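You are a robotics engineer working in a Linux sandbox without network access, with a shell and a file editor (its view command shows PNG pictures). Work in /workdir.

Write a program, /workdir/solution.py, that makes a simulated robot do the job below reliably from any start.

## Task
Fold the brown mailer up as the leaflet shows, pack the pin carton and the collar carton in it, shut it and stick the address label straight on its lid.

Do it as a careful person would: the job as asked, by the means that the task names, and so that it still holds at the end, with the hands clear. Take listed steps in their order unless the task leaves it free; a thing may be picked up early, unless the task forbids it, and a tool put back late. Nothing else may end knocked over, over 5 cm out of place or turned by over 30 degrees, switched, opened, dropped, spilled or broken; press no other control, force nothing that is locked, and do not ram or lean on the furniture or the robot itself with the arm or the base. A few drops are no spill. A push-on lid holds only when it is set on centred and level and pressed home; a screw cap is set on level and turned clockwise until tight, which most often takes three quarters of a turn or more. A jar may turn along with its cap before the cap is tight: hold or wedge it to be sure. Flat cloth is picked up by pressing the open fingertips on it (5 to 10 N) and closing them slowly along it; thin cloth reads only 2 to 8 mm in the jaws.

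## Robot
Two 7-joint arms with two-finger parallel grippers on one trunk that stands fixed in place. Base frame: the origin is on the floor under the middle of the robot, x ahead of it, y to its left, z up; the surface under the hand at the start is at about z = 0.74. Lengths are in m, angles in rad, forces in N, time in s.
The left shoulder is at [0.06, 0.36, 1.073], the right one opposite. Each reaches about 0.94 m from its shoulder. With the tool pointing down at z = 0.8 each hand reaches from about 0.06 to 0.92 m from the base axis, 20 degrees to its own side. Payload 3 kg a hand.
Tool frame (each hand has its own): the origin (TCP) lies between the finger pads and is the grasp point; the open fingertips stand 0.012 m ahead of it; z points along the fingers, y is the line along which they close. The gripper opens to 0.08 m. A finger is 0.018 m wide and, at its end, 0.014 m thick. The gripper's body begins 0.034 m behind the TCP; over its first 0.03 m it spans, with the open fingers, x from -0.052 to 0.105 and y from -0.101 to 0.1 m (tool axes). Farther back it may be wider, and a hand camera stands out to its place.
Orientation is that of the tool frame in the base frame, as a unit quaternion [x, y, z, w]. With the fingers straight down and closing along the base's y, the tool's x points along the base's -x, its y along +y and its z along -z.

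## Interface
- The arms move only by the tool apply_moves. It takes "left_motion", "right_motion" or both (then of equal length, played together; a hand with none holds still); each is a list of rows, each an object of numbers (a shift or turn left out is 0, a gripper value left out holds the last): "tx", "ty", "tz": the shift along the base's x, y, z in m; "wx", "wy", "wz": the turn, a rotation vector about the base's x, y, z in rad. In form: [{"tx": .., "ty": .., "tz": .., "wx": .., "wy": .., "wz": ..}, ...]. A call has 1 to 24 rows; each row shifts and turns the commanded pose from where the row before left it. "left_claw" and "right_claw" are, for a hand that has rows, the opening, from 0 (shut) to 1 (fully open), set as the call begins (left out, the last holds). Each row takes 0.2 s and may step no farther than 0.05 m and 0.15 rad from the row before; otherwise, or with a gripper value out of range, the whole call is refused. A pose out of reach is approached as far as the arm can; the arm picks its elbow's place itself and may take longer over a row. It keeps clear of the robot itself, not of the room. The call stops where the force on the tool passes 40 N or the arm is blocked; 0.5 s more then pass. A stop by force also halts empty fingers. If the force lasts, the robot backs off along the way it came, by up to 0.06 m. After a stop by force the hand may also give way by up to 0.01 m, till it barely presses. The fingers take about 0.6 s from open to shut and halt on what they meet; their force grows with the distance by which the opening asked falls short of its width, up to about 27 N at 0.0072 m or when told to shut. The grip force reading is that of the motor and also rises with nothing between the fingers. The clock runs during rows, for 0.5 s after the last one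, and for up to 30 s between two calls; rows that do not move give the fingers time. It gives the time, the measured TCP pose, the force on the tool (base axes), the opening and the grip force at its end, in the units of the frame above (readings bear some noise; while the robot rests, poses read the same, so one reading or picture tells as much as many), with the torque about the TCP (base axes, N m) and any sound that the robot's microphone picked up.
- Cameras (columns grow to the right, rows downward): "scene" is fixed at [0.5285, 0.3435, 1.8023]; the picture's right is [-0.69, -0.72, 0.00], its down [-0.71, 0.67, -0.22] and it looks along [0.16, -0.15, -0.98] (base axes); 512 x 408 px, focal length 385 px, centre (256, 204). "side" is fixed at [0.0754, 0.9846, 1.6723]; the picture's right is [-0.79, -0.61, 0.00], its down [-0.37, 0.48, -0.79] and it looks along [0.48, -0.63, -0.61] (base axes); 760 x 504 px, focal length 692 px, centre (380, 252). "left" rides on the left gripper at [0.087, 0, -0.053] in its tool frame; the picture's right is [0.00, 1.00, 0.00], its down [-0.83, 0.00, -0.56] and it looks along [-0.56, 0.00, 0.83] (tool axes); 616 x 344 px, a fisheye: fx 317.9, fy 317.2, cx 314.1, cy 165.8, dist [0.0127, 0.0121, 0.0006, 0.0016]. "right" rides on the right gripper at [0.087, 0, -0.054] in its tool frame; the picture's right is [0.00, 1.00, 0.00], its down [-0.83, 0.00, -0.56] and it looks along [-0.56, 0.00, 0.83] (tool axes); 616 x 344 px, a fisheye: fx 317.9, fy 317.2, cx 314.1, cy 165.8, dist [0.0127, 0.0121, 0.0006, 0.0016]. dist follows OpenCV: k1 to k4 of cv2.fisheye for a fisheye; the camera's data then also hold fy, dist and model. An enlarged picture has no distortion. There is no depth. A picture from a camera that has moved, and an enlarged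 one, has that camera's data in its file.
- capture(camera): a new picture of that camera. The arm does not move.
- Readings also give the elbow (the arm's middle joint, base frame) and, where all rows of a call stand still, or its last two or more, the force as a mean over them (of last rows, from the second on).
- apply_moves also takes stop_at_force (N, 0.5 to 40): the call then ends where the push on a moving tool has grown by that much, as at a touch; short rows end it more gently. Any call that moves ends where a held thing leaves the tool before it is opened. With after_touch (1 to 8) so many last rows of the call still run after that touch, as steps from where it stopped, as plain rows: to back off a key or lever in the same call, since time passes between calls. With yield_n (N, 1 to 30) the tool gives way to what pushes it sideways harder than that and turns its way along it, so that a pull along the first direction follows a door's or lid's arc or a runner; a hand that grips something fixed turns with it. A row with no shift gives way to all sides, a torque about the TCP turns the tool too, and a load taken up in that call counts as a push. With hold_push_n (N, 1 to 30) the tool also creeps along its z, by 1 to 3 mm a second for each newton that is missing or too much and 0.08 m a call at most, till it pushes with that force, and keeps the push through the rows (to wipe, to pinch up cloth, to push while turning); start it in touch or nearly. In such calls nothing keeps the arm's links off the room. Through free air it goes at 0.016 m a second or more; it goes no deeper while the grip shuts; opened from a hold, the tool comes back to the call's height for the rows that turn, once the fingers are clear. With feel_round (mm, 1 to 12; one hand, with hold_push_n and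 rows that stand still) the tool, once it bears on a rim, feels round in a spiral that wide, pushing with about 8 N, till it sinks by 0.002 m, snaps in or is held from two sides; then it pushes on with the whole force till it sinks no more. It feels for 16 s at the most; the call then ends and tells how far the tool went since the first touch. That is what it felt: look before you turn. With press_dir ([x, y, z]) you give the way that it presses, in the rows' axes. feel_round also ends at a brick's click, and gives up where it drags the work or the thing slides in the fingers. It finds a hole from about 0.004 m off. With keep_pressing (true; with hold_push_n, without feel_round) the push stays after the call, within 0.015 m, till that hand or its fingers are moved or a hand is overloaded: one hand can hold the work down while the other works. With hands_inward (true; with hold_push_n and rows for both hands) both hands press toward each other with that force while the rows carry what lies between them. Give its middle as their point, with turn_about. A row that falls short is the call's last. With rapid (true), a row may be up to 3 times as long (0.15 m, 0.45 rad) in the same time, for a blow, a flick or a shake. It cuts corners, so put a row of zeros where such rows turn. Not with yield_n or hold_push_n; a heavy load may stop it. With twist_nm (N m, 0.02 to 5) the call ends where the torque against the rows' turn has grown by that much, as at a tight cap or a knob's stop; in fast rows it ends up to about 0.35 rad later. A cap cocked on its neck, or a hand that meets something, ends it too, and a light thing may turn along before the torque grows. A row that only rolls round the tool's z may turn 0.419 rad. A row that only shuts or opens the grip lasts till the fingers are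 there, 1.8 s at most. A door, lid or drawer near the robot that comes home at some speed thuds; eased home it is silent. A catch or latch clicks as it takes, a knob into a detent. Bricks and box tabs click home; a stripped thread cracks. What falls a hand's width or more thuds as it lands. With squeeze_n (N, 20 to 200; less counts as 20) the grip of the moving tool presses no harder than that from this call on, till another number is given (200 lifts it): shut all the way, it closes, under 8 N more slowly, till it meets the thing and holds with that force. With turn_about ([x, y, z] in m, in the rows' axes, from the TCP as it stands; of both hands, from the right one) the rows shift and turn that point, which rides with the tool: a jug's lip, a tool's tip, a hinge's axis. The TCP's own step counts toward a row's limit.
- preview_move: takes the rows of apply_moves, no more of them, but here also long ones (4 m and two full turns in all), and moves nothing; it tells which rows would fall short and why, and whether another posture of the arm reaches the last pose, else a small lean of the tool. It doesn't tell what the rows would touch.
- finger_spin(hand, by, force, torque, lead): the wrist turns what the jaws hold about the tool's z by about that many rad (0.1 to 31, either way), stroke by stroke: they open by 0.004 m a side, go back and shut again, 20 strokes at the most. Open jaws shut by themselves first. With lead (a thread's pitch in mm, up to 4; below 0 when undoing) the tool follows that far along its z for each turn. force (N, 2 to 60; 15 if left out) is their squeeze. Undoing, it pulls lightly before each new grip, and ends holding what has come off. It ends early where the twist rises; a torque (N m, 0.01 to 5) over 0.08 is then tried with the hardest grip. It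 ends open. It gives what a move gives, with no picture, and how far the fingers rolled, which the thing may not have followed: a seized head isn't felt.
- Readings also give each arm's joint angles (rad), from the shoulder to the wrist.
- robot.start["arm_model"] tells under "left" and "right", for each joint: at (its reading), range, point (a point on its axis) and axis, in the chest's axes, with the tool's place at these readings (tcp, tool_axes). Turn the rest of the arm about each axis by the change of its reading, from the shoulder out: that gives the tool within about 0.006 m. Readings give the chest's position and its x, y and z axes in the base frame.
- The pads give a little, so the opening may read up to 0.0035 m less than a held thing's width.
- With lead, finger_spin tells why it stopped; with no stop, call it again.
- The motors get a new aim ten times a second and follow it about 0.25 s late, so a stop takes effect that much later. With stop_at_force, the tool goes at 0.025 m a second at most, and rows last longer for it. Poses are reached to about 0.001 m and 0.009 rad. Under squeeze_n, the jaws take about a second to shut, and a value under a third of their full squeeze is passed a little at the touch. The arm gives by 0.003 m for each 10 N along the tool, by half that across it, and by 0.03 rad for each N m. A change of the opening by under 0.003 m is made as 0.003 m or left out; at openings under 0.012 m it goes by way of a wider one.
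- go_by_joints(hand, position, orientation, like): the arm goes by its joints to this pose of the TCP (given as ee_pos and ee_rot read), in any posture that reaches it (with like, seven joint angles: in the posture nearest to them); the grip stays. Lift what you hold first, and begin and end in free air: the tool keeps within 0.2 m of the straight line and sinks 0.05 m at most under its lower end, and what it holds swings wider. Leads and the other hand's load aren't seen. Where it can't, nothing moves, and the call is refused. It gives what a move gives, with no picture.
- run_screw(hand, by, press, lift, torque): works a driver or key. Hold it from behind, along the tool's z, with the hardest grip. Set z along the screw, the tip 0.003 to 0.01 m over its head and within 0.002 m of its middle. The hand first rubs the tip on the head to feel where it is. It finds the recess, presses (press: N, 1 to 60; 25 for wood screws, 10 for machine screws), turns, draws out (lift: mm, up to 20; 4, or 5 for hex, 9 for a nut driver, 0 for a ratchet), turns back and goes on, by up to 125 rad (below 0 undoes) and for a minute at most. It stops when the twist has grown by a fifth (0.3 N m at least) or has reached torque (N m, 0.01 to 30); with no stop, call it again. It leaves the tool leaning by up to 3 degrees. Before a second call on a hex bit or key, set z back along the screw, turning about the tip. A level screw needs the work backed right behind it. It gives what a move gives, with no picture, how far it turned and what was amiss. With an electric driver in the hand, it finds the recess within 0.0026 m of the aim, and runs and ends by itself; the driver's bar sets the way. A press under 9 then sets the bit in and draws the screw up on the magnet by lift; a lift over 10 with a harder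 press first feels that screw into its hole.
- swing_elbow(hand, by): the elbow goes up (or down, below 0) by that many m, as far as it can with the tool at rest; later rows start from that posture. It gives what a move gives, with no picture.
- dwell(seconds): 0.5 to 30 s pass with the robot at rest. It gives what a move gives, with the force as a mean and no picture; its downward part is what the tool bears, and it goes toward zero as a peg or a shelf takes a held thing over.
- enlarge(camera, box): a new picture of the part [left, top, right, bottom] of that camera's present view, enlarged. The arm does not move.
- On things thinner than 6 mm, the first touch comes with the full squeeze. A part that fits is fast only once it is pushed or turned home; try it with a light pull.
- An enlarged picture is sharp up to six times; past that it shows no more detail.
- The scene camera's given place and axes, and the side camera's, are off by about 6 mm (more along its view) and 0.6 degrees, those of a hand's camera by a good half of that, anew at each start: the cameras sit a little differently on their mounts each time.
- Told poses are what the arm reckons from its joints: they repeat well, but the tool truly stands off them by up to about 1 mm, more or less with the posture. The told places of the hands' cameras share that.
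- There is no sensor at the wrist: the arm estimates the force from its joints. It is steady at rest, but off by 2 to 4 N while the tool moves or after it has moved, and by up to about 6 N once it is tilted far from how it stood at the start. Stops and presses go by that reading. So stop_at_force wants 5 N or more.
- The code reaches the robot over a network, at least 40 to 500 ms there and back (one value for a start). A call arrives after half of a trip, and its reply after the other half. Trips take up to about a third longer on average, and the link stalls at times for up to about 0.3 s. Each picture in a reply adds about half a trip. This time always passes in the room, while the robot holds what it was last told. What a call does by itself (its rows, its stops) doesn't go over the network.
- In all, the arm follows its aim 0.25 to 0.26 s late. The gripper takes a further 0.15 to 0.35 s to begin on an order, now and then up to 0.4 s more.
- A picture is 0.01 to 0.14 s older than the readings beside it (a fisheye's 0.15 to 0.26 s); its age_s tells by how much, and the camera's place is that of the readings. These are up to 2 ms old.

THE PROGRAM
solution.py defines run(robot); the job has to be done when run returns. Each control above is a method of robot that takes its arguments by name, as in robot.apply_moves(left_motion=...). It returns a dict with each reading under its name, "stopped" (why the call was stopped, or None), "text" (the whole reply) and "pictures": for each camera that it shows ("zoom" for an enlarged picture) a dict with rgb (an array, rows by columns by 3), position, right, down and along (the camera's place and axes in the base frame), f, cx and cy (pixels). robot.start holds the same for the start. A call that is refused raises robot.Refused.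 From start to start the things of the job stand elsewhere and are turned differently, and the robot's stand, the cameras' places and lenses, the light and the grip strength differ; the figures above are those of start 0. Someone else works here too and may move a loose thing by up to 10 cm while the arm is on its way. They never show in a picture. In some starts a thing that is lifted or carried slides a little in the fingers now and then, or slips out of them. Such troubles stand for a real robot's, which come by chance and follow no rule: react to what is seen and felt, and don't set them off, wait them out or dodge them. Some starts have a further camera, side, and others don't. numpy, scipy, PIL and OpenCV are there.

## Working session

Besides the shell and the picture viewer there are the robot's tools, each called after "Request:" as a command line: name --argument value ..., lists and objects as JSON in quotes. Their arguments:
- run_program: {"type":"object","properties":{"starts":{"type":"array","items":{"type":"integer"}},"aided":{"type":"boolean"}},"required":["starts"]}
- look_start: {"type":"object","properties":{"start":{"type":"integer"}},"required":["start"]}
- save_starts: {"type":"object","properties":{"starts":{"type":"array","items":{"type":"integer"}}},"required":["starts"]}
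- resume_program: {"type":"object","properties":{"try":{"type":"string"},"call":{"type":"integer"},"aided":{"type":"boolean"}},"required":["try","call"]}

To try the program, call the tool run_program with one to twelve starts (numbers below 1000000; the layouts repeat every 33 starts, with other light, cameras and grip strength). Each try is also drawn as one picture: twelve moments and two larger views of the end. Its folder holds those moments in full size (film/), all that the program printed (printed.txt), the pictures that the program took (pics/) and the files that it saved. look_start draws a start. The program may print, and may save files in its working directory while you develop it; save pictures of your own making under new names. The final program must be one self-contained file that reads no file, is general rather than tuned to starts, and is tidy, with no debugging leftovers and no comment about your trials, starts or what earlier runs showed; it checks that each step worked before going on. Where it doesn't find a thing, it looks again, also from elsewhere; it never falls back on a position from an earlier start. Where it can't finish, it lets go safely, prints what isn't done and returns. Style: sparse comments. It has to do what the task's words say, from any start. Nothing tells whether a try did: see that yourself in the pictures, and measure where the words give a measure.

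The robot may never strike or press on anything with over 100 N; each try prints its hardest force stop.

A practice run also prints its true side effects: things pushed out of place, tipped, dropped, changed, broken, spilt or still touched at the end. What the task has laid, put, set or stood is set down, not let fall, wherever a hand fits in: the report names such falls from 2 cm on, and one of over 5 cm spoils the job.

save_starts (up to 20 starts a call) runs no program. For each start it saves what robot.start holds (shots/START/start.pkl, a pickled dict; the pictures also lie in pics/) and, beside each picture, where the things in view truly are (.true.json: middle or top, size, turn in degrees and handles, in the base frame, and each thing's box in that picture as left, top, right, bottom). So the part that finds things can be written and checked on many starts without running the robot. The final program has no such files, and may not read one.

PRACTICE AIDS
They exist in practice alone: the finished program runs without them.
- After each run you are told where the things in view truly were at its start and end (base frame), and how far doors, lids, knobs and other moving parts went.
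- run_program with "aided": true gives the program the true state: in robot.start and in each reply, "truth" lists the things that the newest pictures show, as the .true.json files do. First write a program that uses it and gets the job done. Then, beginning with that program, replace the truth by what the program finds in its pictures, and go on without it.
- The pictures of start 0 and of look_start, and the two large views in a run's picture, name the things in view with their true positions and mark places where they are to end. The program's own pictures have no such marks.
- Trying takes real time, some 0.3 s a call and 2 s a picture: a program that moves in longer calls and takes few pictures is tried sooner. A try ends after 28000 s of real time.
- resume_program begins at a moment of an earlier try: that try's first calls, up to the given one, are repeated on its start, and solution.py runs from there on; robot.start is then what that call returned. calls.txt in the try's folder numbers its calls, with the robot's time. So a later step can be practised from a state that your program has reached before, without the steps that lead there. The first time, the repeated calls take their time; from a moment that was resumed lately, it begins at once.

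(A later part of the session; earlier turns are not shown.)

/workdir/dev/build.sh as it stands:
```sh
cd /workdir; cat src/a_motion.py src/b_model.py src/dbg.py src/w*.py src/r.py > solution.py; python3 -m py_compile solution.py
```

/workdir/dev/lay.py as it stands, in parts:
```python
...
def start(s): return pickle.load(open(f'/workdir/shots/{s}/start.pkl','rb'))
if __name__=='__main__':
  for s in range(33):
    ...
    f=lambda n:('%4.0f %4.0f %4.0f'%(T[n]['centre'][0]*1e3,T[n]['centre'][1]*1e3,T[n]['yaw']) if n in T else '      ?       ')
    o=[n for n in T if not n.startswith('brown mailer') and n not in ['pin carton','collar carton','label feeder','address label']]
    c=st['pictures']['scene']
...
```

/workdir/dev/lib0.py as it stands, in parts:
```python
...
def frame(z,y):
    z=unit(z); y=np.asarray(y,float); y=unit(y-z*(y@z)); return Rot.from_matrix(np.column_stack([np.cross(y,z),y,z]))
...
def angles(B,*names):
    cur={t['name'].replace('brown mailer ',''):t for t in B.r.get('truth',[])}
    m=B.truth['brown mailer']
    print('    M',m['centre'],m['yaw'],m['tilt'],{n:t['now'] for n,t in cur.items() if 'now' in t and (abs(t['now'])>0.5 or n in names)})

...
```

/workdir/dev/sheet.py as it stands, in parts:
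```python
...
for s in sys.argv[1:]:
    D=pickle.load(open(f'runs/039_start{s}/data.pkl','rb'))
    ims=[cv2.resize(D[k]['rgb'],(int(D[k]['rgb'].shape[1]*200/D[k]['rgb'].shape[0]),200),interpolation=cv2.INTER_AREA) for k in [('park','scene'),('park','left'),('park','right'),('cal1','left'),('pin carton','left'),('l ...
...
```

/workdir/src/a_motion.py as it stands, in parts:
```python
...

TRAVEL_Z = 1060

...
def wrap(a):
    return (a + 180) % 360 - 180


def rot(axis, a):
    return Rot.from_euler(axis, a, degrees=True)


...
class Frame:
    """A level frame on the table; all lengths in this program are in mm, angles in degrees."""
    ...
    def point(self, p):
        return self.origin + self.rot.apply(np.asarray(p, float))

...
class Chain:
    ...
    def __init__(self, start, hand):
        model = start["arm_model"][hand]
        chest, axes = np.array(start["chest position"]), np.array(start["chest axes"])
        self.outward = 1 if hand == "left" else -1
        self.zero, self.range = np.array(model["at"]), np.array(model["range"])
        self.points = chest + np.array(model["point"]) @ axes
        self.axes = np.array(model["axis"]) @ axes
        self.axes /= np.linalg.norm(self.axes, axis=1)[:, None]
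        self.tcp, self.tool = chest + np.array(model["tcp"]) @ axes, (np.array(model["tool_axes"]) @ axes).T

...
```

View /workdir/dev/a.png

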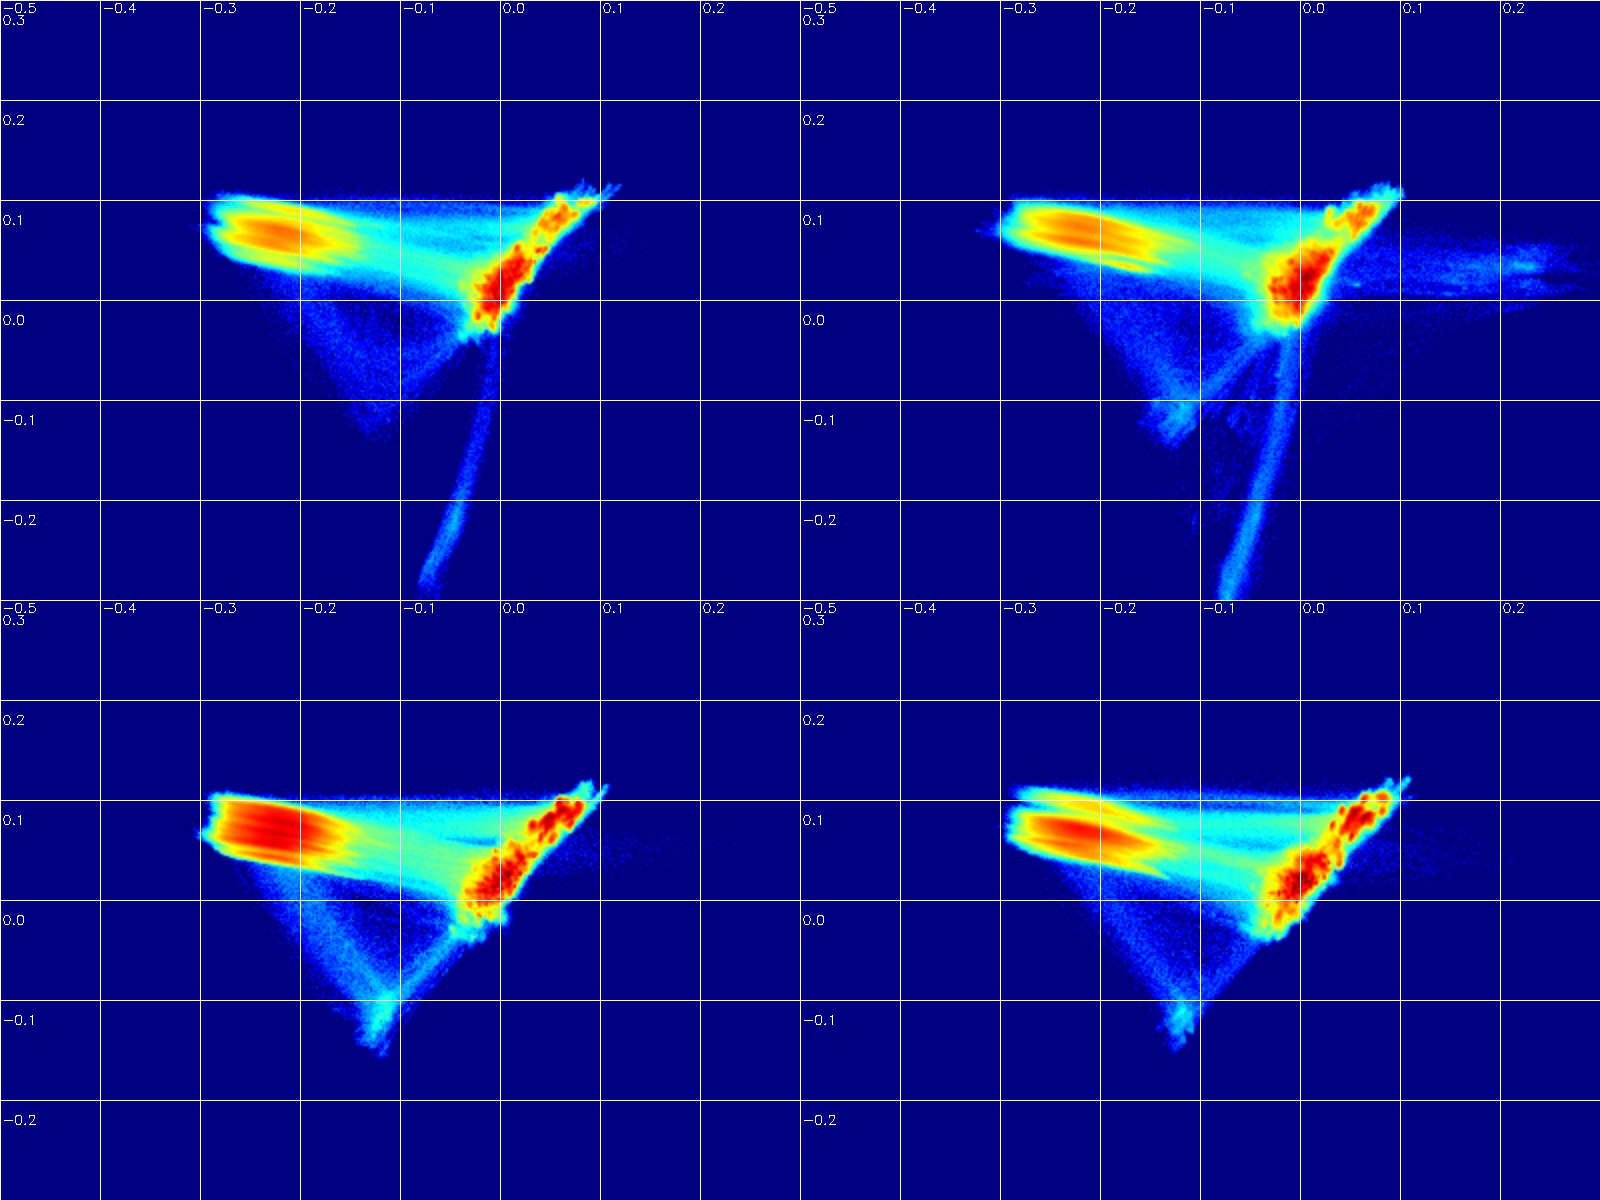

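```bash
cd /workdir; cat > src/b_model.py <<'E'


# The mailer's frame: x along the front wall, y towards the lid, the origin under the middle of the base.
HALF_X, HALF_Y = 88.2, 51.4
EAR_X, WING_X = 85, 77
FRONT_Y, LID_Y, TUCK_Y, END_Y = 114, 114.5, 214.2, 270
TOP_X, INNER_X, END_X = 151.3, 158.1, 218
HEIGHT = 64.6

CARTONS = {"pin carton": (86, 48, 20), "collar carton": (70, 44, 19)}
LABEL = (56, 76)
FEEDER = (120, 118, 75)
LABEL_TO_FEEDER = 45


def mirrored(half):
    return half + [(-x, y) for x, y in reversed(half)]


def slab(outline, low, high):
    return np.array([(x, y, z) for z in (low, high) for x, y in outline], float)


def block(width, depth, low, high):
    return slab(mirrored([(width / 2, -depth / 2), (width / 2, depth / 2)]), low, high)


def make_panels():
    """name: (parent, a point of the crease, the way out from it, outline), all on the flat blank."""
    panels = {
        "base": (None, None, None, mirrored([(HALF_X, -HALF_Y), (HALF_X, HALF_Y)])),
        "front": ("base", (0, -HALF_Y), (0, -1), mirrored([(EAR_X, -HALF_Y), (EAR_X, -FRONT_Y)])),
        "back": ("base", (0, HALF_Y), (0, 1), mirrored([(EAR_X, HALF_Y), (EAR_X, LID_Y)])),
        "lid": ("back", (0, LID_Y), (0, 1), mirrored([(WING_X, LID_Y), (WING_X, TUCK_Y)])),
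        "tuck": ("lid", (0, TUCK_Y), (0, 1),
                 mirrored([(72, TUCK_Y), (72, 250), (69.3, 260), (62, 267.3), (52, END_Y)])),
    }
    ear = [(EAR_X, 54), (132, 54), (132, 96), (108, 111), (EAR_X, 112)]
    wing = [(WING_X, 116), (95, 122), (109, 132), (121, 145), (131, 160), (131, 188), (WING_X, 206)]
    for s in (-1, 1):
        def side(points):
            return [(s * x, y) for x, y in points]

        def strip(x0, y0, x1, y1):
            return side([(x0, -y0), (x1, -y1), (x1, y1), (x0, y0)])

        panels.update({
            ("front ear", s): ("front", (s * EAR_X, 0), (s, 0), side([(x, -y) for x, y in ear])),
            ("back ear", s): ("back", (s * EAR_X, 0), (s, 0), side(ear)),
            ("wing", s): ("lid", (s * WING_X, 0), (s, 0), side(wing)),
            ("outer", s): ("base", (s * HALF_X, 0), (s, 0), strip(HALF_X, 53, TOP_X, 53)),
            ("top", s): (("outer", s), (s * TOP_X, 0), (s, 0), strip(TOP_X, 53, INNER_X, 53)),
            ("inner", s): (("top", s), (s * INNER_X, 0), (s, 0), strip(INNER_X, 48.5, END_X, 46)),
        })
    return panels


PANELS = make_panels()


def mailer_pieces(frame, folds):
    """The corners of each panel of the mailer with these fold angles."""
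    placed, pieces = {None: (frame.rot.as_matrix(), frame.origin)}, []
    for name, (parent, crease, out, outline) in PANELS.items():
        turn, shift = placed[parent]
        if folds.get(name):
            pivot = np.array([*crease, 1.5])
            fold = cv2.Rodrigues(math.radians(folds[name]) * np.array([out[1], -out[0], 0]))[0]
            turn, shift = turn @ fold, shift + turn @ (pivot - fold @ pivot)
        placed[name] = turn, shift
        pieces.append(slab(outline, 0, 3) @ turn.T + shift)
    return pieces


def carton_pieces(name, frame):
    length, width, height = CARTONS[name]
    return [frame.point(block(length, width, 0, height))]
E
cat > src/c_sight.py <<'E'


MAP_STEP = 3
MAP_CORNER = np.array([230, -620])
MAP = MAP_CORNER + MAP_STEP * np.stack(np.mgrid[:310, :530], -1)


def cells(points):
    """The map's (rows, columns) under these points."""
    index = np.round((np.asarray(points)[..., :2] - MAP_CORNER) / MAP_STEP).astype(int)
    return tuple(np.moveaxis(np.clip(index, 0, np.array(MAP.shape[:2]) - 1), -1, 0))


def grown(mask, by):
    size = 2 * round(abs(by)) + 1
    change = cv2.dilate if by > 0 else cv2.erode
    return change(mask.astype(np.uint8), cv2.getStructuringElement(cv2.MORPH_ELLIPSE, (size, size))) > 0


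def filled(loops, shape):
    mask = np.zeros(shape, np.uint8)
    for loop in loops:
        cv2.fillPoly(mask, [np.round(np.clip(loop, -9000, 9000) * 16).astype(np.int32)], 1, shift=4)
    return mask > 0


def on_map(pieces):
    hulls = [cv2.convexHull(piece[:, :2].astype(np.float32))[:, 0] for piece in pieces]
    return filled([(hull - MAP_CORNER)[:, ::-1] / MAP_STEP for hull in hulls], MAP.shape[:2])


def sample(image, pixels, beyond=0):
    return cv2.remap(image.astype(np.float32), pixels.astype(np.float32), None, cv2.INTER_LINEAR,
                     borderMode=cv2.BORDER_CONSTANT, borderValue=beyond)


class View:
    """A picture, sorted by colour, and its camera. `mount` is that camera's error, as a shift and a turn."""

    def __init__(self, picture, mount):
        self.mount = mount
        self.position = 1000 * np.array(picture["position"])
        self.axes = np.array([picture[k] for k in ("right", "down", "along")])
        self.focal = np.array([picture["f"], picture.get("fy", picture["f"])])
        self.centre = np.array([picture["cx"], picture["cy"]]) - 0.5
        self.fisheye = picture["dist"] if picture.get("model") == "fisheye" else None
        self.shape = picture["rgb"].shape[:2]
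        r, g, b = cv2.split(cv2.GaussianBlur(picture["rgb"].astype(np.float32), (0, 0), 0.8))
        red, yellow = (r - g) / (r + g + b + 30), (g - b) / (r + g + b + 30)
        self.green = (red < -0.1) & (yellow > 0.02)
        table = self.green if self.green.any() else ~self.green
        yellow -= 0.8 * np.clip(np.median(yellow[table]) - 0.07, -0.03, 0.03)
        self.brown = (red > 0.012) & (yellow > 0.056)
        self.blue = (red < -0.04) & (yellow < -0.02)
        self.dark = ~self.green & (g < 1.1 * np.median(g[table]))
        bright = (b > min(1.6 * np.median(b[table]), 190)) & ~self.green
        loops = cv2.findContours(bright.astype(np.uint8), cv2.RETR_EXTERNAL, cv2.CHAIN_APPROX_SIMPLE)[0]
        self.white = filled([loop[:, 0] for loop in loops], self.shape)
        ground = self.green | self.brown
        # For each kind of thing: a value that rises across its edge, its own pixels and those around it.
        self.kinds = {"card": (2 * g - r - b, self.brown, self.green),
                      "carton": (np.maximum(g, r) - b + np.maximum(g - r - 60, 0), ~ground, ground),
                      "label": (-b, self.white, ~self.white)}

    def rays(self, points):
        turn = cv2.Rodrigues(np.radians(self.mount[3:]))[0]
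        return ((points - self.position) @ self.axes.T - self.mount[:3]) @ turn

    def project(self, points):
        rays = self.rays(points)
        if self.fisheye is None:
            return rays[..., :2] / np.maximum(rays[..., 2:], 1) * self.focal + self.centre
        off = np.linalg.norm(rays[..., :2], axis=-1, keepdims=True) + 1e-9
        angle = np.minimum(np.arctan2(off, rays[..., 2:]), 1.5)
        angle = angle * np.polyval([*self.fisheye[::-1], 1], angle ** 2)
        return rays[..., :2] / off * angle * self.focal + self.centre

    def mapped(self, image, z=TABLE_Z, beyond=0):
        return sample(image, self.project(np.dstack([MAP, np.full(MAP.shape[:2], z)])), beyond)

    def cast(self, pieces, z):
        """The pieces as this camera sees them against a level plane."""
        return [self.position + (p - self.position) * (z - self.position[2]) / (p[:, 2:] - self.position[2])
                for p in pieces]

    def outline(self, pieces, step=5):
        """Points along each convex piece's outline, as weights of the corners, and the mask of the whole."""
        corners, first, loops = np.vstack(pieces), 0, []
        unit = np.eye(len(corners))
        for piece in pieces:
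            rays = self.rays(piece)
            if rays[:, 2].min() > 10:
                hull = first + cv2.convexHull((rays[:, :2] / rays[:, 2:]).astype(np.float32), returnPoints=False)[:, 0]
                loops.append([(unit[i] + (unit[j] - unit[i]) * t, unit[j] - unit[i])
                              for i, j in zip(hull, np.roll(hull, -1))
                              for t in np.linspace(0, 1, 1 + int(np.linalg.norm(corners[j] - corners[i]) / step + 0.9))[:-1]])
            first += len(piece)
        mask = filled([self.project(np.array([w for w, _ in loop]) @ corners) for loop in loops if loop], self.shape)
        pairs = [(w, way) for loop in loops for w, way in loop if w.max() < 1]
        return np.array(pairs).reshape(-1, 2, len(corners)), mask

    def edges(self, pieces, kind, reach):
        """Where the thing's edges are seen within reach of its outline: weights, pixels and normals (mm a pixel)."""
        pairs, mask = self.outline(pieces)
        if not len(pairs):
            return pairs[:, 0], np.zeros((0, 2)), np.zeros((0, 2))
        points, ways = np.moveaxis(pairs @ np.vstack(pieces), 1, 0)
        pixels = self.project(points)
        normals = (self.project(points + 0.01 * ways) - pixels)[:, ::-1] * [1, -1]
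        normals /= np.linalg.norm(normals, axis=1, keepdims=True) + 1e-12
        scale = np.linalg.norm(points - self.position, axis=1, keepdims=True) / self.focal[0]
        offsets = np.linspace(-1, 1, 49) * np.maximum(reach / scale, 2)

        def along(image, further):
            return sample(image, pixels[:, None] + (offsets + further)[..., None] * normals[:, None])

        rising, own, around = self.kinds[kind]
        gap = np.maximum(2.5, 3 / scale)
        strength = (along(rising, 1) - along(rising, -1)) * (along(own, -gap) > 0.5) * (along(around, gap) > 0.5)
        best = strength.argmax(1)
        keep = (strength.max(1) > 6) & (best % 48 > 0) & (along(mask, 1.5 + gap / 2)[:, 24:].max(1) < 0.5)
        found = pixels + offsets[np.arange(len(best)), best][:, None] * normals
        return pairs[keep, 0], found[keep], (normals * scale)[keep]

    def misfit(self, pieces):
        """The area, in mm2, of card that lies outside the mailer's model and of table that shows inside it."""
        mask = self.outline(pieces)[1]
        scale = np.linalg.norm(pieces[0].mean(0) - self.position) / self.focal[0]
        parts = cv2.connectedComponents(self.brown.astype(np.uint8))[1]
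        card = np.isin(parts, parts[mask & self.brown])
        wrong = (card & ~grown(mask, 1 + 4 / scale)) | (self.green & grown(mask, -1 - 4 / scale))
        return grown(grown(wrong, -2 / scale), 2 / scale).sum() * scale ** 2


def fit(views, kind, shape, guess, spread, reaches=(14, 8, 4, 3)):
    """Lays the outline of shape(values) on the edges seen. Gives the values and the length that agrees."""
    values = np.array(guess, float)
    for reach in reaches:
        edges = [view.edges(shape(values), kind, reach) for view in views]

        def errors(trial):
            corners = np.vstack(shape(trial))
            return np.concatenate([((view.project(weights @ corners) - found) * normals).sum(1)
                                   for view, (weights, found, normals) in zip(views, edges)]
                                  + [(trial - guess) / spread])

        values = least_squares(errors, values, loss="cauchy", f_scale=reach / 4, x_scale=spread, max_nfev=12).x
    return values, 5 * (np.abs(errors(values)[:-len(values)]) < 1.5).sum()


def search(stencil, yaws, own, around=None, allowed=1):
    """The best (score, x, y, yaw) on the map for a thing; stencil(yaw) gives its place and two masks there."""
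    best = (0, 0, 0, 0)
    around = 1 - own if around is None else around
    for yaw in yaws:
        place, inside, outside = stencil(yaw)
        left, top, width, height = cv2.boundingRect((inside | outside).astype(np.uint8))
        score = allowed
        for layer, mask in ((own, inside), (around, outside)):
            kernel = mask[top:top + height, left:left + width].astype(np.float32)
            score = score * cv2.filter2D(layer, -1, kernel / kernel.sum(), anchor=(0, 0), borderType=cv2.BORDER_CONSTANT)
        cell = np.unravel_index(score.argmax(), score.shape)
        best = max(best, (score[cell], *(place + MAP[cell] - MAP[top, left]), yaw))
    return best
E
sed -i 's/^TRAVEL_Z = 1060/TABLE_Z = 740\nTRAVEL_Z = 1060/' src/a_motion.py
cat > dev/p1.py <<'E'
import sys,pickle,time
for f in ('a_motion','b_model','c_sight'): exec(open(f'/workdir/src/{f}.py').read())
def draw(v,pic,pieces,kind,reach=3,up=2):
    im=cv2.resize(pic['rgb'],None,fx=up,fy=up,interpolation=cv2.INTER_CUBIC)
    W,found,n=v.edges(pieces,kind,reach); P=v.project(v.outline(pieces)[0][:,0]@np.vstack(pieces))
    for u in P: cv2.circle(im,tuple(np.round((u+.5)*up-.5).astype(int)),1,(255,0,255),-1)
    for u in found: cv2.circle(im,tuple(np.round((u+.5)*up-.5).astype(int)),1,(255,255,0),-1)
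    return im
CAM=['scene','side','left','right']
def calib(D,keys=None):
    mounts=np.zeros((4,6)); V={k:View(p,mounts[CAM.index(k[1])]) for k,p in D.items() if k!='truth'}
    v=V['park','scene']
    def stencil(yaw):
        F=Frame(690,150,740,yaw); m=on_map(mailer_pieces(F,{})); return F.origin[:2],m,grown(m,6)&~m
    t0=time.time(); sc,x,y,yaw=search(stencil,range(0,360,4),v.mapped(v.brown)); t1=time.time()
    def shape(x):
        mounts[:]=x[3:].reshape(4,6); return mailer_pieces(Frame(x[0],x[1],740,x[2]),{})
    views=[V[k] for k in keys or V if k[0] in('zoom','cal0','cal1')]
    X,n=fit(views,'card',shape,np.r_[x,y,yaw,np.zeros(24)],np.r_[50,50,20,[6,6,10,.6,.6,.6]*2,[3,3,3,.35,.35,.35]*2],(24,14,8,4,3))
    return V,X,n,sc,t1-t0,time.time()-t1
if __name__=='__main__':
  np.set_printoptions(precision=1,suppress=True,linewidth=200)
  for s in (1,4,12,17,22,26,27,30):
    D=pickle.load(open(f'runs/039_start{s}/data.pkl','rb')); V,X,n,sc,ta,tb=calib(D); t=D['truth']['brown mailer']
    print(s,f'{sc:.2f} n={n} {ta:.1f}s {tb:.1f}s','err',np.r_[X[:2]-np.array(t['centre'][:2])*1000,wrap(X[2]-t['yaw'])],X[3:].reshape(4,6).ravel())
    P=mailer_pieces(Frame(X[0],X[1],740,X[2]),{})
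    print('   ',[(k[0][:4]+k[1][:2],len(e[0]),round(float(np.abs(((V[k].project(e[0]@np.vstack(P))-e[1])*e[2]).sum(1)).mean()),2),round(V[k].misfit(P))) for k in V if k[0] in('zoom','cal0','cal1') for e in [V[k].edges(P,'card',3)]])
    if s==12: cv2.imwrite('dev/a.png',np.hstack([cv2.resize(draw(V[k],D[k],P,'card'),None,fx=688/2/V[k].shape[0],fy=688/2/V[k].shape[0]) for k in [('zoom','scene'),('cal1','left')]])[...,::-1])
E
python3 dev/p1.py
```

```text
1 0.86 n=6630 1.4s 0.9s err [0.1 0.2 0.1] [ 2.6  9.7 21.2 -0.1 -0.6 -0.3  4.2  1.2  5.6  0.  -0.1 -0.2 -3.5  3.9  6.2  0.3  0.5  0.   1.6  1.5  6.7  0.4 -0.1 -0.2]
    [('zoomsc', 230, 0.39, 0), ('zoomsi', 236, 0.35, 0), ('cal0le', 220, 0.48, 0), ('cal0ri', 232, 0.59, 0), ('cal1le', 228, 0.46, 30), ('cal1ri', 235, 0.46, 0)]
4 0.93 n=7865 1.3s 1.0s err [-0.7  0.7  0.3] [-0.1  1.1 12.7 -0.2  0.  -0.2 -0.9  3.1 13.2  0.1 -0.1  0.2 -3.3 -0.1  7.1  0.  -0.2 -0.1 -1.2  0.8 -4.7  0.2  0.2 -0.3]
    [('zoomsc', 277, 0.38, 35), ('zoomsi', 277, 0.35, 0), ('cal0le', 269, 0.55, 0), ('cal0ri', 267, 0.55, 0), ('cal1le', 274, 0.53, 65), ('cal1ri', 277, 0.5, 0)]
12 0.92 n=6920 1.3s 0.9s err [ 0.6 -0.3 -0. ] [ 0.9  0.5 18.4  0.3 -0.1  0.2 -5.  -0.3  7.4 -0.1  0.3 -0.  -1.5  1.2  4.9  0.  -0.3 -0.4  1.1  0.4  9.3  0.  -0.3  0. ]
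    [('zoomsc', 244, 0.44, 0), ('zoomsi', 241, 0.36, 0), ('cal0le', 241, 0.44, 17), ('cal0ri', 230, 0.58, 47), ('cal1le', 239, 0.46, 0), ('cal1ri', 241, 0.51, 0)]
17 0.95 n=6835 1.3s 1.0s err [-0.6  0.2  0.3] [ 5.7  6.2  4.2  0.   0.1  0.8  1.2 -0.5 11.2 -0.1 -0.5 -0.4 -2.3 -3.1  5.6  0.1  0.3 -0.5  0.6 -1.7  2.2  0.  -0.2 -0.4]
    [('zoomsc', 260, 0.37, 0), ('zoomsi', 138, 0.23, 0), ('cal0le', 259, 0.63, 0), ('cal0ri', 255, 0.48, 0), ('cal1le', 258, 0.6, 0), ('cal1ri', 256, 0.53, 0)]
22 0.94 n=7005 1.3s 1.0s err [-0.2 -0.5 -0.1] [ 0.2  1.3  4.8  0.  -0.3 -0.  -0.   3.5 14.4  0.1  0.1 -0.2 -0.9  5.1  5.3  0.2  0.4  0.2  2.4  5.2  0.1  0.4 -0.3 -0.3]
    [('zoomsc', 279, 0.35, 54), ('zoomsi', 96, 0.38, 0), ('cal0le', 280, 0.49, 0), ('cal0ri', 263, 0.77, 45), ('cal1le', 282, 0.57, 0), ('cal1ri', 281, 0.63, 25)]
26 0.91 n=4320 1.3s 0.9s err [-0.9 -0.7 -0.4] [ 1.3  6.  10.8  0.4 -0.4  1.   0.1  0.7  0.  -0.2  0.  -0.  -1.5  1.1  4.1 -0.1 -0.2  0.2  0.7 -3.4  6.6  0.1 -0.  -0.1]
    [('zoomsc', 178, 0.4, 28), ('zoomsi', 8, 0.31, 0), ('cal0le', 177, 0.49, 0), ('cal0ri', 179, 0.49, 0), ('cal1le', 178, 0.44, 0), ('cal1ri', 176, 0.42, 49)]
27 0.92 n=6865 1.3s 0.9s err [-1.  1. -0.] [-1.5  1.1  3.7  0.4 -0.4 -0.3 -2.4 -2.2 -7.7  0.1  0.3  0.3 -1.   4.1 11.  -0.3 -0.7  0.5  2.3 -1.7  2.6  0.3  0.1  0.6]
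    [('zoomsc', 267, 0.47, 0), ('zoomsi', 107, 0.26, 0), ('cal0le', 270, 0.46, 0), ('cal0ri', 260, 0.56, 45), ('cal1le', 264, 0.48, 0), ('cal1ri', 249, 0.51, 33)]
30 0.90 n=6590 1.3s 0.9s err [-0.3 -0.3  0.1] [ 1.2  1.3 16.3 -0.4 -0.2  0.5 -5.4  3.1  8.3 -0.1  0.1  0.3 -3.5  2.2  5.4 -0.2  0.5  0.1  2.8 -0.3  4.5  0.2  0.   0.3]
    [('zoomsc', 233, 0.47, 0), ('zoomsi', 220, 0.31, 0), ('cal0le', 225, 0.51, 0), ('cal0ri', 234, 0.57, 0), ('cal1le', 229, 0.41, 28), ('cal1ri', 236, 0.44, 0)]
```

View /workdir/dev/a.png

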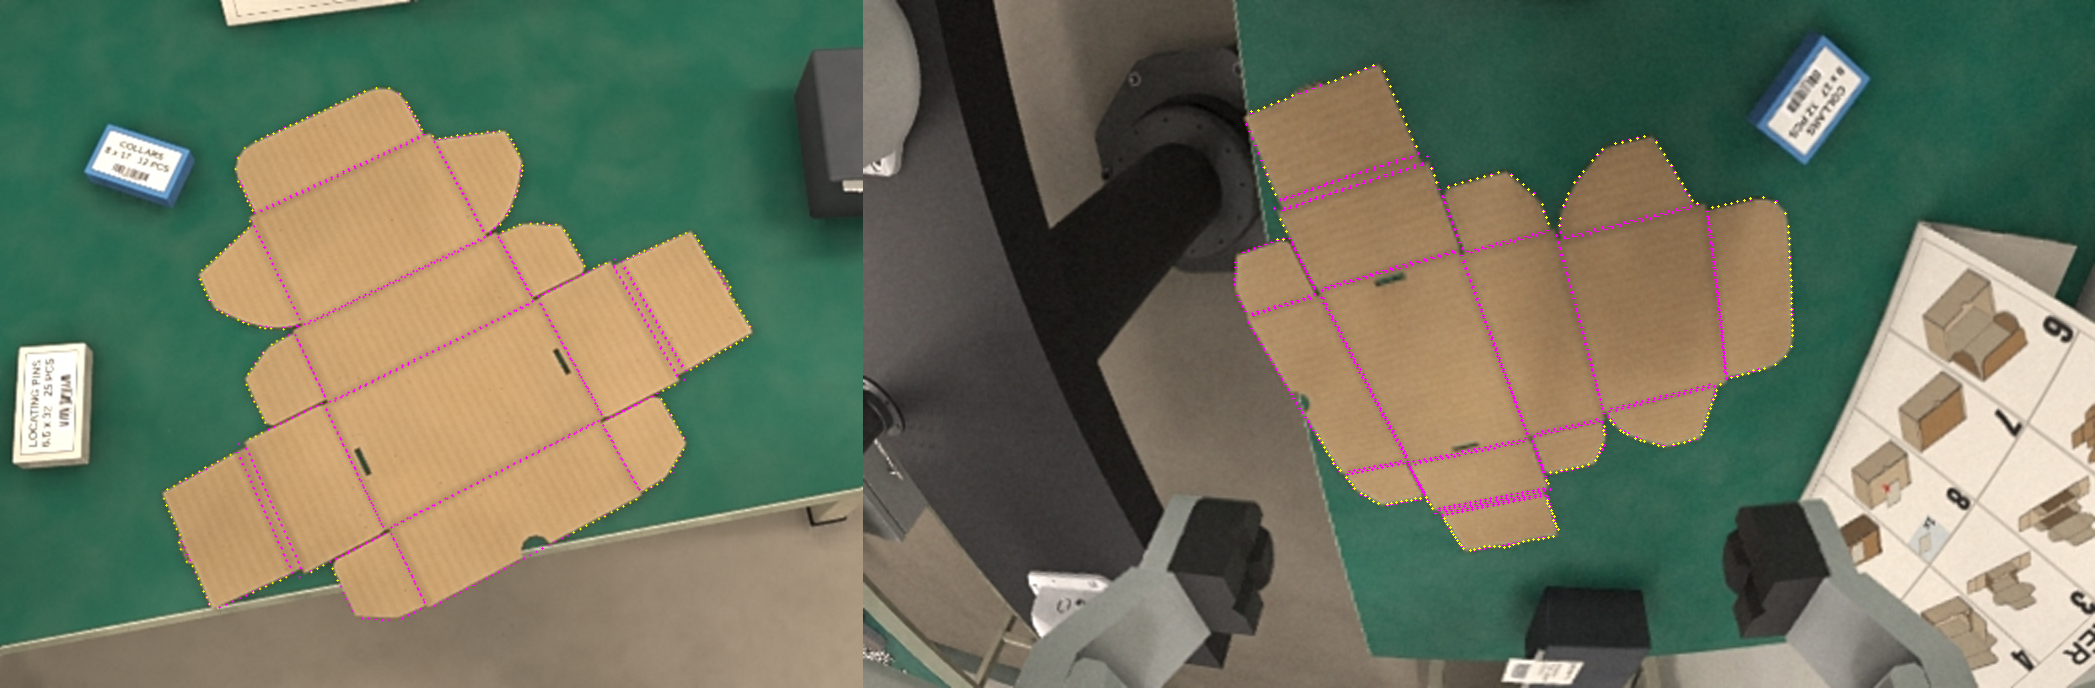

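```bash
cd /workdir; cat > dev/p2.py <<'E'
exec(open('/workdir/dev/p1.py').read().split("if __name__")[0])
# outline of the blank in its own frame, with mount depth errors held near their priors' mean
from collections import defaultdict
acc=defaultdict(list); zs=[]
names=list(PANELS)
for s in (1,4,12,17,22,26,27,30):
    D=pickle.load(open(f'runs/039_start{s}/data.pkl','rb')); V,X,n,*_=calib(D)
    F=Frame(X[0],X[1],740,X[2]); P=mailer_pieces(F,{}); C=np.vstack(P); own=np.concatenate([[i]*len(p) for i,p in enumerate(P)]); loc=np.concatenate([np.arange(len(p))%(len(p)//2) for p in P])
    for k in V:
        if k[0] in('cal0','cal1','zoom'):
            v=V[k]; old=v.mount.copy(); v.mount[2]-= 5 if k[0]!='zoom' else 10
            Y,_=fit([v],'card',lambda x:mailer_pieces(Frame(x[0],x[1],740,x[2]),{}),X[:3],np.array([50,50,20]),(6,4))
            P=mailer_pieces(Frame(Y[0],Y[1],740,Y[2]),{}); C=np.vstack(P)
            W,f,nn=v.edges(P,'card',5); r=-((v.project(W@C)-f)*nn).sum(1)
            for w,e in zip(W,r):
                i=np.nonzero(w)[0]; nm=names[own[i[0]]]; nm=nm if isinstance(nm,str) else nm[0]
                acc[nm,tuple(sorted(loc[i].tolist()))].append((e,k[0]=='zoom'))
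            v.mount[:]=old
for k,v in sorted(acc.items()):
    v=np.array(v)
    if len(v)>60: print(k,[PANELS[k[0] if k[0] in PANELS else (k[0],1)][3][i] for i in k[1]],len(v),'hand %.1f fixed %.1f sd %.1f'%(np.median(v[v[:,1]==0,0]),np.median(v[v[:,1]==1,0]),v[:,0].std()))
E
python3 dev/p2.py
```

```text
('back ear', (1, 2)) [(132, 54), (132, 96)] 669 hand 1.0 fixed 0.8 sd 0.8
('back ear', (2, 3)) [(132, 96), (108, 111)] 415 hand 1.0 fixed 1.0 sd 0.7
('back ear', (3, 4)) [(108, 111), (85, 112)] 175 hand 1.0 fixed 1.0 sd 0.6
('front', (1, 2)) [(85, -114), (-85, -114)] 1277 hand 1.0 fixed 0.8 sd 1.1
('front ear', (1, 2)) [(132, -54), (132, -96)] 703 hand 1.0 fixed 0.8 sd 1.1
('front ear', (2, 3)) [(132, -96), (108, -111)] 429 hand 1.0 fixed 0.8 sd 0.7
('front ear', (3, 4)) [(108, -111), (85, -112)] 344 hand 0.8 fixed 0.8 sd 0.6
('inner', (0, 1)) [(158.1, -48.5), (218, -46)] 907 hand 0.6 fixed 0.4 sd 0.6
('inner', (1, 2)) [(218, -46), (218, 46)] 1364 hand 2.1 fixed 1.9 sd 1.1
('inner', (2, 3)) [(218, 46), (158.1, 48.5)] 931 hand 0.8 fixed 0.8 sd 0.7
('outer', (0, 1)) [(88.2, -53), (151.3, -53)] 278 hand 0.4 fixed 0.2 sd 0.6
('outer', (2, 3)) [(151.3, 53), (88.2, 53)] 243 hand 0.8 fixed 0.8 sd 0.6
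('top', (0, 1)) [(151.3, -53), (158.1, -53)] 93 hand -2.3 fixed -3.3 sd 1.0
('top', (2, 3)) [(158.1, 53), (151.3, 53)] 84 hand -2.5 fixed -2.9 sd 1.2
('tuck', (0, 1)) [(72, 214.2), (72, 250)] 230 hand 0.8 fixed 0.6 sd 0.7
('tuck', (4, 5)) [(52, 270), (-52, 270)] 451 hand 2.1 fixed 2.1 sd 0.6
('tuck', (8, 9)) [(-72, 250), (-72, 214.2)] 275 hand 0.8 fixed 0.8 sd 0.9
('wing', (1, 2)) [(95, 122), (109, 132)] 238 hand 0.2 fixed 0.4 sd 0.7
('wing', (2, 3)) [(109, 132), (121, 145)] 249 hand 0.2 fixed 0.2 sd 0.8
('wing', (3, 4)) [(121, 145), (131, 160)] 230 hand 0.4 fixed 0.4 sd 0.8
('wing', (4, 5)) [(131, 160), (131, 188)] 350 hand 0.6 fixed 0.4 sd 0.8
('wing', (5, 6)) [(131, 188), (77, 206)] 785 hand 2.3 fixed 2.3 sd 0.7
```

```bash
cd /workdir; python3 - <<'E'
import re
p='src/b_model.py'; s=open(p).read()
s=s.replace("= 114, 114.5, 214.2, 270","= 115, 114.5, 214.2, 272").replace("151.3, 158.1, 218","151.3, 158.1, 220")
s=s.replace("[(72, TUCK_Y), (72, 250), (69.3, 260), (62, 267.3), (52, END_Y)]","[(72.7, TUCK_Y), (72.7, 251), (70, 261.5), (62.5, 269), (52, END_Y)]")
s=s.replace("[(EAR_X, 54), (132, 54), (132, 96), (108, 111), (EAR_X, 112)]","[(EAR_X, 54), (133, 54), (133, 96.5), (108, 112), (EAR_X, 113)]")
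s=s.replace("(121, 145), (131, 160), (131, 188), (WING_X, 206)]","(121, 145), (131.5, 160), (131.5, 190), (WING_X, 208.5)]")
s=s.replace("strip(HALF_X, 53, TOP_X, 53)","strip(HALF_X, 53.5, TOP_X, 53.5)").replace("strip(TOP_X, 53, INNER_X, 53)","strip(TOP_X, 50.5, INNER_X, 50.5)").replace("strip(INNER_X, 48.5, END_X, 46)","strip(INNER_X, 49, END_X, 46.7)")
open(p,'w').write(s)
p='src/c_sight.py'; s=open(p).read()
s=s.replace("(np.maximum(g, r) - b + np.maximum(g - r - 60, 0), ~ground, ground)","(abs(r - g) + g - b, ~ground, ground)")
s+='''

def frame_at(values, z=TABLE_Z):
    return Frame(values[0], values[1], z, values[2])


def near_to(frame, radius):
    return 1 if frame is None else np.linalg.norm(MAP - frame.origin[:2], axis=2) < radius


def spot_carton(view, name, allowed=1, floor=TABLE_Z):
    """The carton's frame in this picture, or None."""
    z = floor + 10
    middle = Frame(690, 150, floor, 0)

    def stencil(yaw):
        inside = on_map([Frame(690, 150, z, yaw).point(block(*CARTONS[name][:2], 0, 0))])
        return (690, 150), inside, grown(inside, 6) & ~grown(inside, 3)

    ground = view.mapped(view.green | view.brown, z)
    blue = cv2.blur(view.mapped(view.blue, z), (21, 21)) > 0.03
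    score, *values = search(stencil, range(0, 180, 10), 1 - ground, ground, allowed * (blue == (name == "collar carton")))
    values, length = fit([view], "carton", lambda v: carton_pieces(name, frame_at(v, floor)), values, (20, 20, 20), (10, 6, 3))
    return score, values, length


def spot_label(view, allowed=1):
    z = TABLE_Z + FEEDER[2]

    def stencil(yaw):
        frame = Frame(690, 150, z, yaw)
        inside = on_map([frame.point(block(*LABEL, 0, 0))])
        return (690, 150), inside, on_map([frame.point(block(*FEEDER[:2], 0, 0) + [0, LABEL_TO_FEEDER, 0])]) & ~grown(inside, 1)

    score, *values = search(stencil, range(-180, 180, 8), view.mapped(view.white, z), view.mapped(view.dark, z), allowed)
    values, length = fit([view], "label", lambda v: [frame_at(v, z).point(block(*LABEL, 0, 0))], values, (20, 20, 20), (8, 5, 3))
    return score, values, length
'''
s=s.replace('''        score = allowed
        for layer, mask in ((own, inside), (around, outside)):
            kernel = mask[top:top + height, left:left + width].astype(np.float32)
            score = score * cv2.filter2D(layer, -1, kernel / kernel.sum(), anchor=(0, 0), borderType=cv2.BORDER_CONSTANT)
        cell = np.unravel_index(score.argmax(), score.shape)
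        best = max(best, (score[cell], *(place + MAP[cell] - MAP[top, left]), yaw))''','''        row, column = np.clip(np.subtract(cells(place), (top, left)), 0, (height - 1, width - 1)).tolist()
        score = allowed
        for layer, mask in ((own, inside), (around, outside)):
            kernel = mask[top:top + height, left:left + width].astype(np.float32)
            score = score * cv2.filter2D(layer, -1, kernel / kernel.sum(), anchor=(column, row),
                                         borderType=cv2.BORDER_CONSTANT)
        cell = np.unravel_index(score.argmax(), score.shape)
        best = max(best, (score[cell], *(place + MAP[cell] - MAP[top + row, left + column]), yaw))''')
open(p,'w').write(s)
E
cat > dev/p3.py <<'E'
exec(open('/workdir/dev/p1.py').read().split("if __name__")[0])
np.set_printoptions(precision=1,suppress=True,linewidth=200)
for s in (1,4,12,17,22,26,27,30):
    D=pickle.load(open(f'runs/039_start{s}/data.pkl','rb')); V,X,n,*_=calib(D); T=D['truth']
    def err(t,v,m=360): return np.r_[v[:2]-np.array(t['centre'][:2])*1000,(v[2]-t['yaw']+m/2)%m-m/2]
    print(s,err(T['brown mailer'],X),X[5::6])
    for nme in CARTONS:
        print('   ',nme[:3],*[f"{k[0][:4]}{k[1][:2]} {r[0]:.2f} {r[2]} {err(T[nme],r[1],180)}" for k in [('park','scene'),('park','left'),(nme,'left')] if k in V for r in [spot_carton(V[k],nme)]],sep=' | ')
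    print('   ','lab',*[f"{k[0][:4]}{k[1][:2]} {r[0]:.2f} {r[2]} {err(T['address label'],r[1])}" for k in [('park','scene'),('park','right'),('label','right')] if k in V for r in [spot_label(V[k])]],sep=' | ')
E
python3 dev/p3.py
```

```text
1 [1.1 0.2 0. ] [12.3 -2.3  2.9  3.5]
    | pin | parksc 0.98 215 [-0.1  0.9  0.1] | parkle 0.93 285 [0.2 0.1 0.1] | pin le 0.98 290 [-0.3  0.4  0.2]
    | col | parksc 1.00 230 [ 1.3  1.2 -0.5] | parkle 0.85 240 [ 1.   0.3 -0.3] | collle 0.99 240 [ 0.5  0.5 -0.2]
    | lab | parksc 0.88 255 [ 1.2 -0.6 -0.3] | parkri 0.85 260 [1.2 0.  0.1] | laberi 0.80 250 [ 1.5 -0.8 -0.1]
4 [0.1 1.  0.3] [ 3.6  5.2  3.9 -8. ]
    | pin | parksc 1.00 285 [-0.6  1.4  0.4] | parkle 0.84 280 [-0.2  1.3 -0.4] | pin le 1.00 290 [-2.1  1.4 -0.4]
    | col | parksc 1.00 210 [-0.6  0.2  0.3] | parkle 0.95 240 [0.  0.3 0. ] | collle 1.00 240 [-1.3 -0.2  0.4]
    | lab | parksc 0.88 240 [ 0.8 -0.1 -0.1] | parkri 0.85 215 [-0.5  0.5  0.4] | laberi 0.80 250 [ 0.1  0.3 -0.2]
12 [ 1.  -0.4 -0. ] [10.2 -1.   1.8  5.9]
    | pin | parksc 1.00 155 [ 0.7 -1.4 -0.6] | parkle 0.98 290 [ 1.5 -1.4 -0. ] | pin le 0.98 290 [ 1.3 -0.1 -0.2]
    | col | parksc 1.00 235 [ 1.8 -1.2 -1.2] | parkle 0.76 240 [ 2.1 -2.7 -0.4] | collle 0.98 185 [ 1.   0.  -0.6]
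    | lab | parksc 0.89 130 [-2.3  0.3  0.9] | parkri 0.87 230 [ 1.1 -0.8  0.6] | laberi 0.82 250 [ 0.4  0.7 -0.1]
17 [0.6 0.2 0.3] [-4.7  0.   2.5 -0.9]
    | pin | parksc 0.99 265 [-0.6 -0.1  0.2] | parkle 0.89 275 [ 1.8  1.3 -0.2] | pin le 0.99 285 [ 0.4 -0.   0.4]
    | col | parksc 0.98 205 [ 0.   0.4 -0.4] | parkle 0.75 100 [  1.6  18.3 -88.7] | collle 0.99 240 [ 0.2 -1.  -0.3]
    | lab | parksc 0.88 235 [ 2.7 -0.2  0.5] | parkri 0.87 225 [0.6 1.8 0.9] | laberi 0.84 250 [ 1.5 -0.2  0.3]
22 [ 0.3 -0.9 -0. ] [-3.8  0.7  2.3 -3. ]
    | pin | parksc 1.00 230 [-0.8 -0.8 -0.1] | parkle 0.97 285 [ 0.1 -0.2  0. ] | pin le 1.00 290 [-0.2 -0.1  0.3]
    | col | parksc 1.00 240 [-1.   0.8  1.1] | parkle 0.65 50 [ -3.3  -8.5 -21. ] | collle 0.99 240 [-0.4 -0.3  0.5]
    | lab | parksc 0.88 250 [ 2.1 -0.1 -0.2] | parkri 0.88 165 [-2.1  0.2  0.6] | laberi 0.83 245 [ 2.  -0.2  0.1]
26 [-0.  -0.9 -0.4] [3.  0.  1.1 3.7]
    | pin | parksc 1.00 160 [ 2.3 -0.9  1.8] | parkle 0.85 285 [-2.  -1.6 -0.7] | pin le 1.00 290 [-1.   0.3  0.1]
    | col | parksc 1.00 155 [ 0.4 -0.1 -0.3] | parkle 0.73 95 [-9.4 15.2 90. ] | collle 0.72 45 [ 3.9 12.7 89.1]
    | lab | parksc 0.87 235 [-3.  -0.8 -1. ] | parkri 0.62 155 [-2.1 -1.6 -0.5] | laberi 0.81 245 [-1.6  0.1 -0.3]
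27 [-0.5  0.6 -0. ] [ -4.9 -16.1   8.   -0.5]
    | pin | parksc 0.99 160 [ 2.7  0.6 -0.7] | parkle 0.69 185 [-1.9  0.6 -1.4] | pin le 0.98 280 [ 2.1  0.8 -1.1]
    | col | parksc 1.00 195 [ 2.9 -1.1  0.2] | parkle 0.78 90 [-20.5   1.8  89.7] | collle 0.99 240 [ 0.3  1.6 -0. ]
    | lab | parksc 0.90 155 [-1.9 -0.6 -0.4] | parkri 0.85 260 [ 0.6 -2.  -0.8] | laberi 0.85 255 [ 0.   0.5 -0.2]
30 [ 0.7 -0.3  0.1] [7.3 0.1 2.  1.5]
    | pin | parksc 1.00 170 [ 0.6  0.2 -2.4] | parkle 1.00 290 [-0.2 -0.8 -0.2] | pin le 1.00 280 [ 0.  -0.4 -0.3]
    | col | parksc 1.00 210 [ 0.6 -1.1  0.6] | parkle 0.83 195 [ 1.7 -1.8  1.8]
    | lab | parksc 0.89 200 [-0.6  0.7 -0.3] | parkri 0.88 235 [ 1.1  0.6 -0. ] | laberi 0.83 245 [-0.2  0.7 -0.6]
```

```bash
cd /workdir; cat > dev/p4.py <<'E'
exec(open('/workdir/dev/p1.py').read().split("if __name__")[0])
def classes(v):
    im=np.zeros(v.shape+(3,),np.uint8)+128; im[v.dark]=30; im[v.white]=255; im[v.green]=(0,160,0); im[v.brown]=(200,120,0); im[v.blue]=(0,0,255); return im
if __name__=='__main__':
  D=pickle.load(open(f'runs/039_start26/data.pkl','rb'))
  rows=[np.hstack([D[k]['rgb'],classes(View(D[k],np.zeros(6)))]) for k in [('collar carton','left'),('cal1','left')]]
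  cv2.imwrite('dev/a.png',np.vstack(rows)[...,::-1])
E
python3 dev/p4.py
```

```text
(no output)
```

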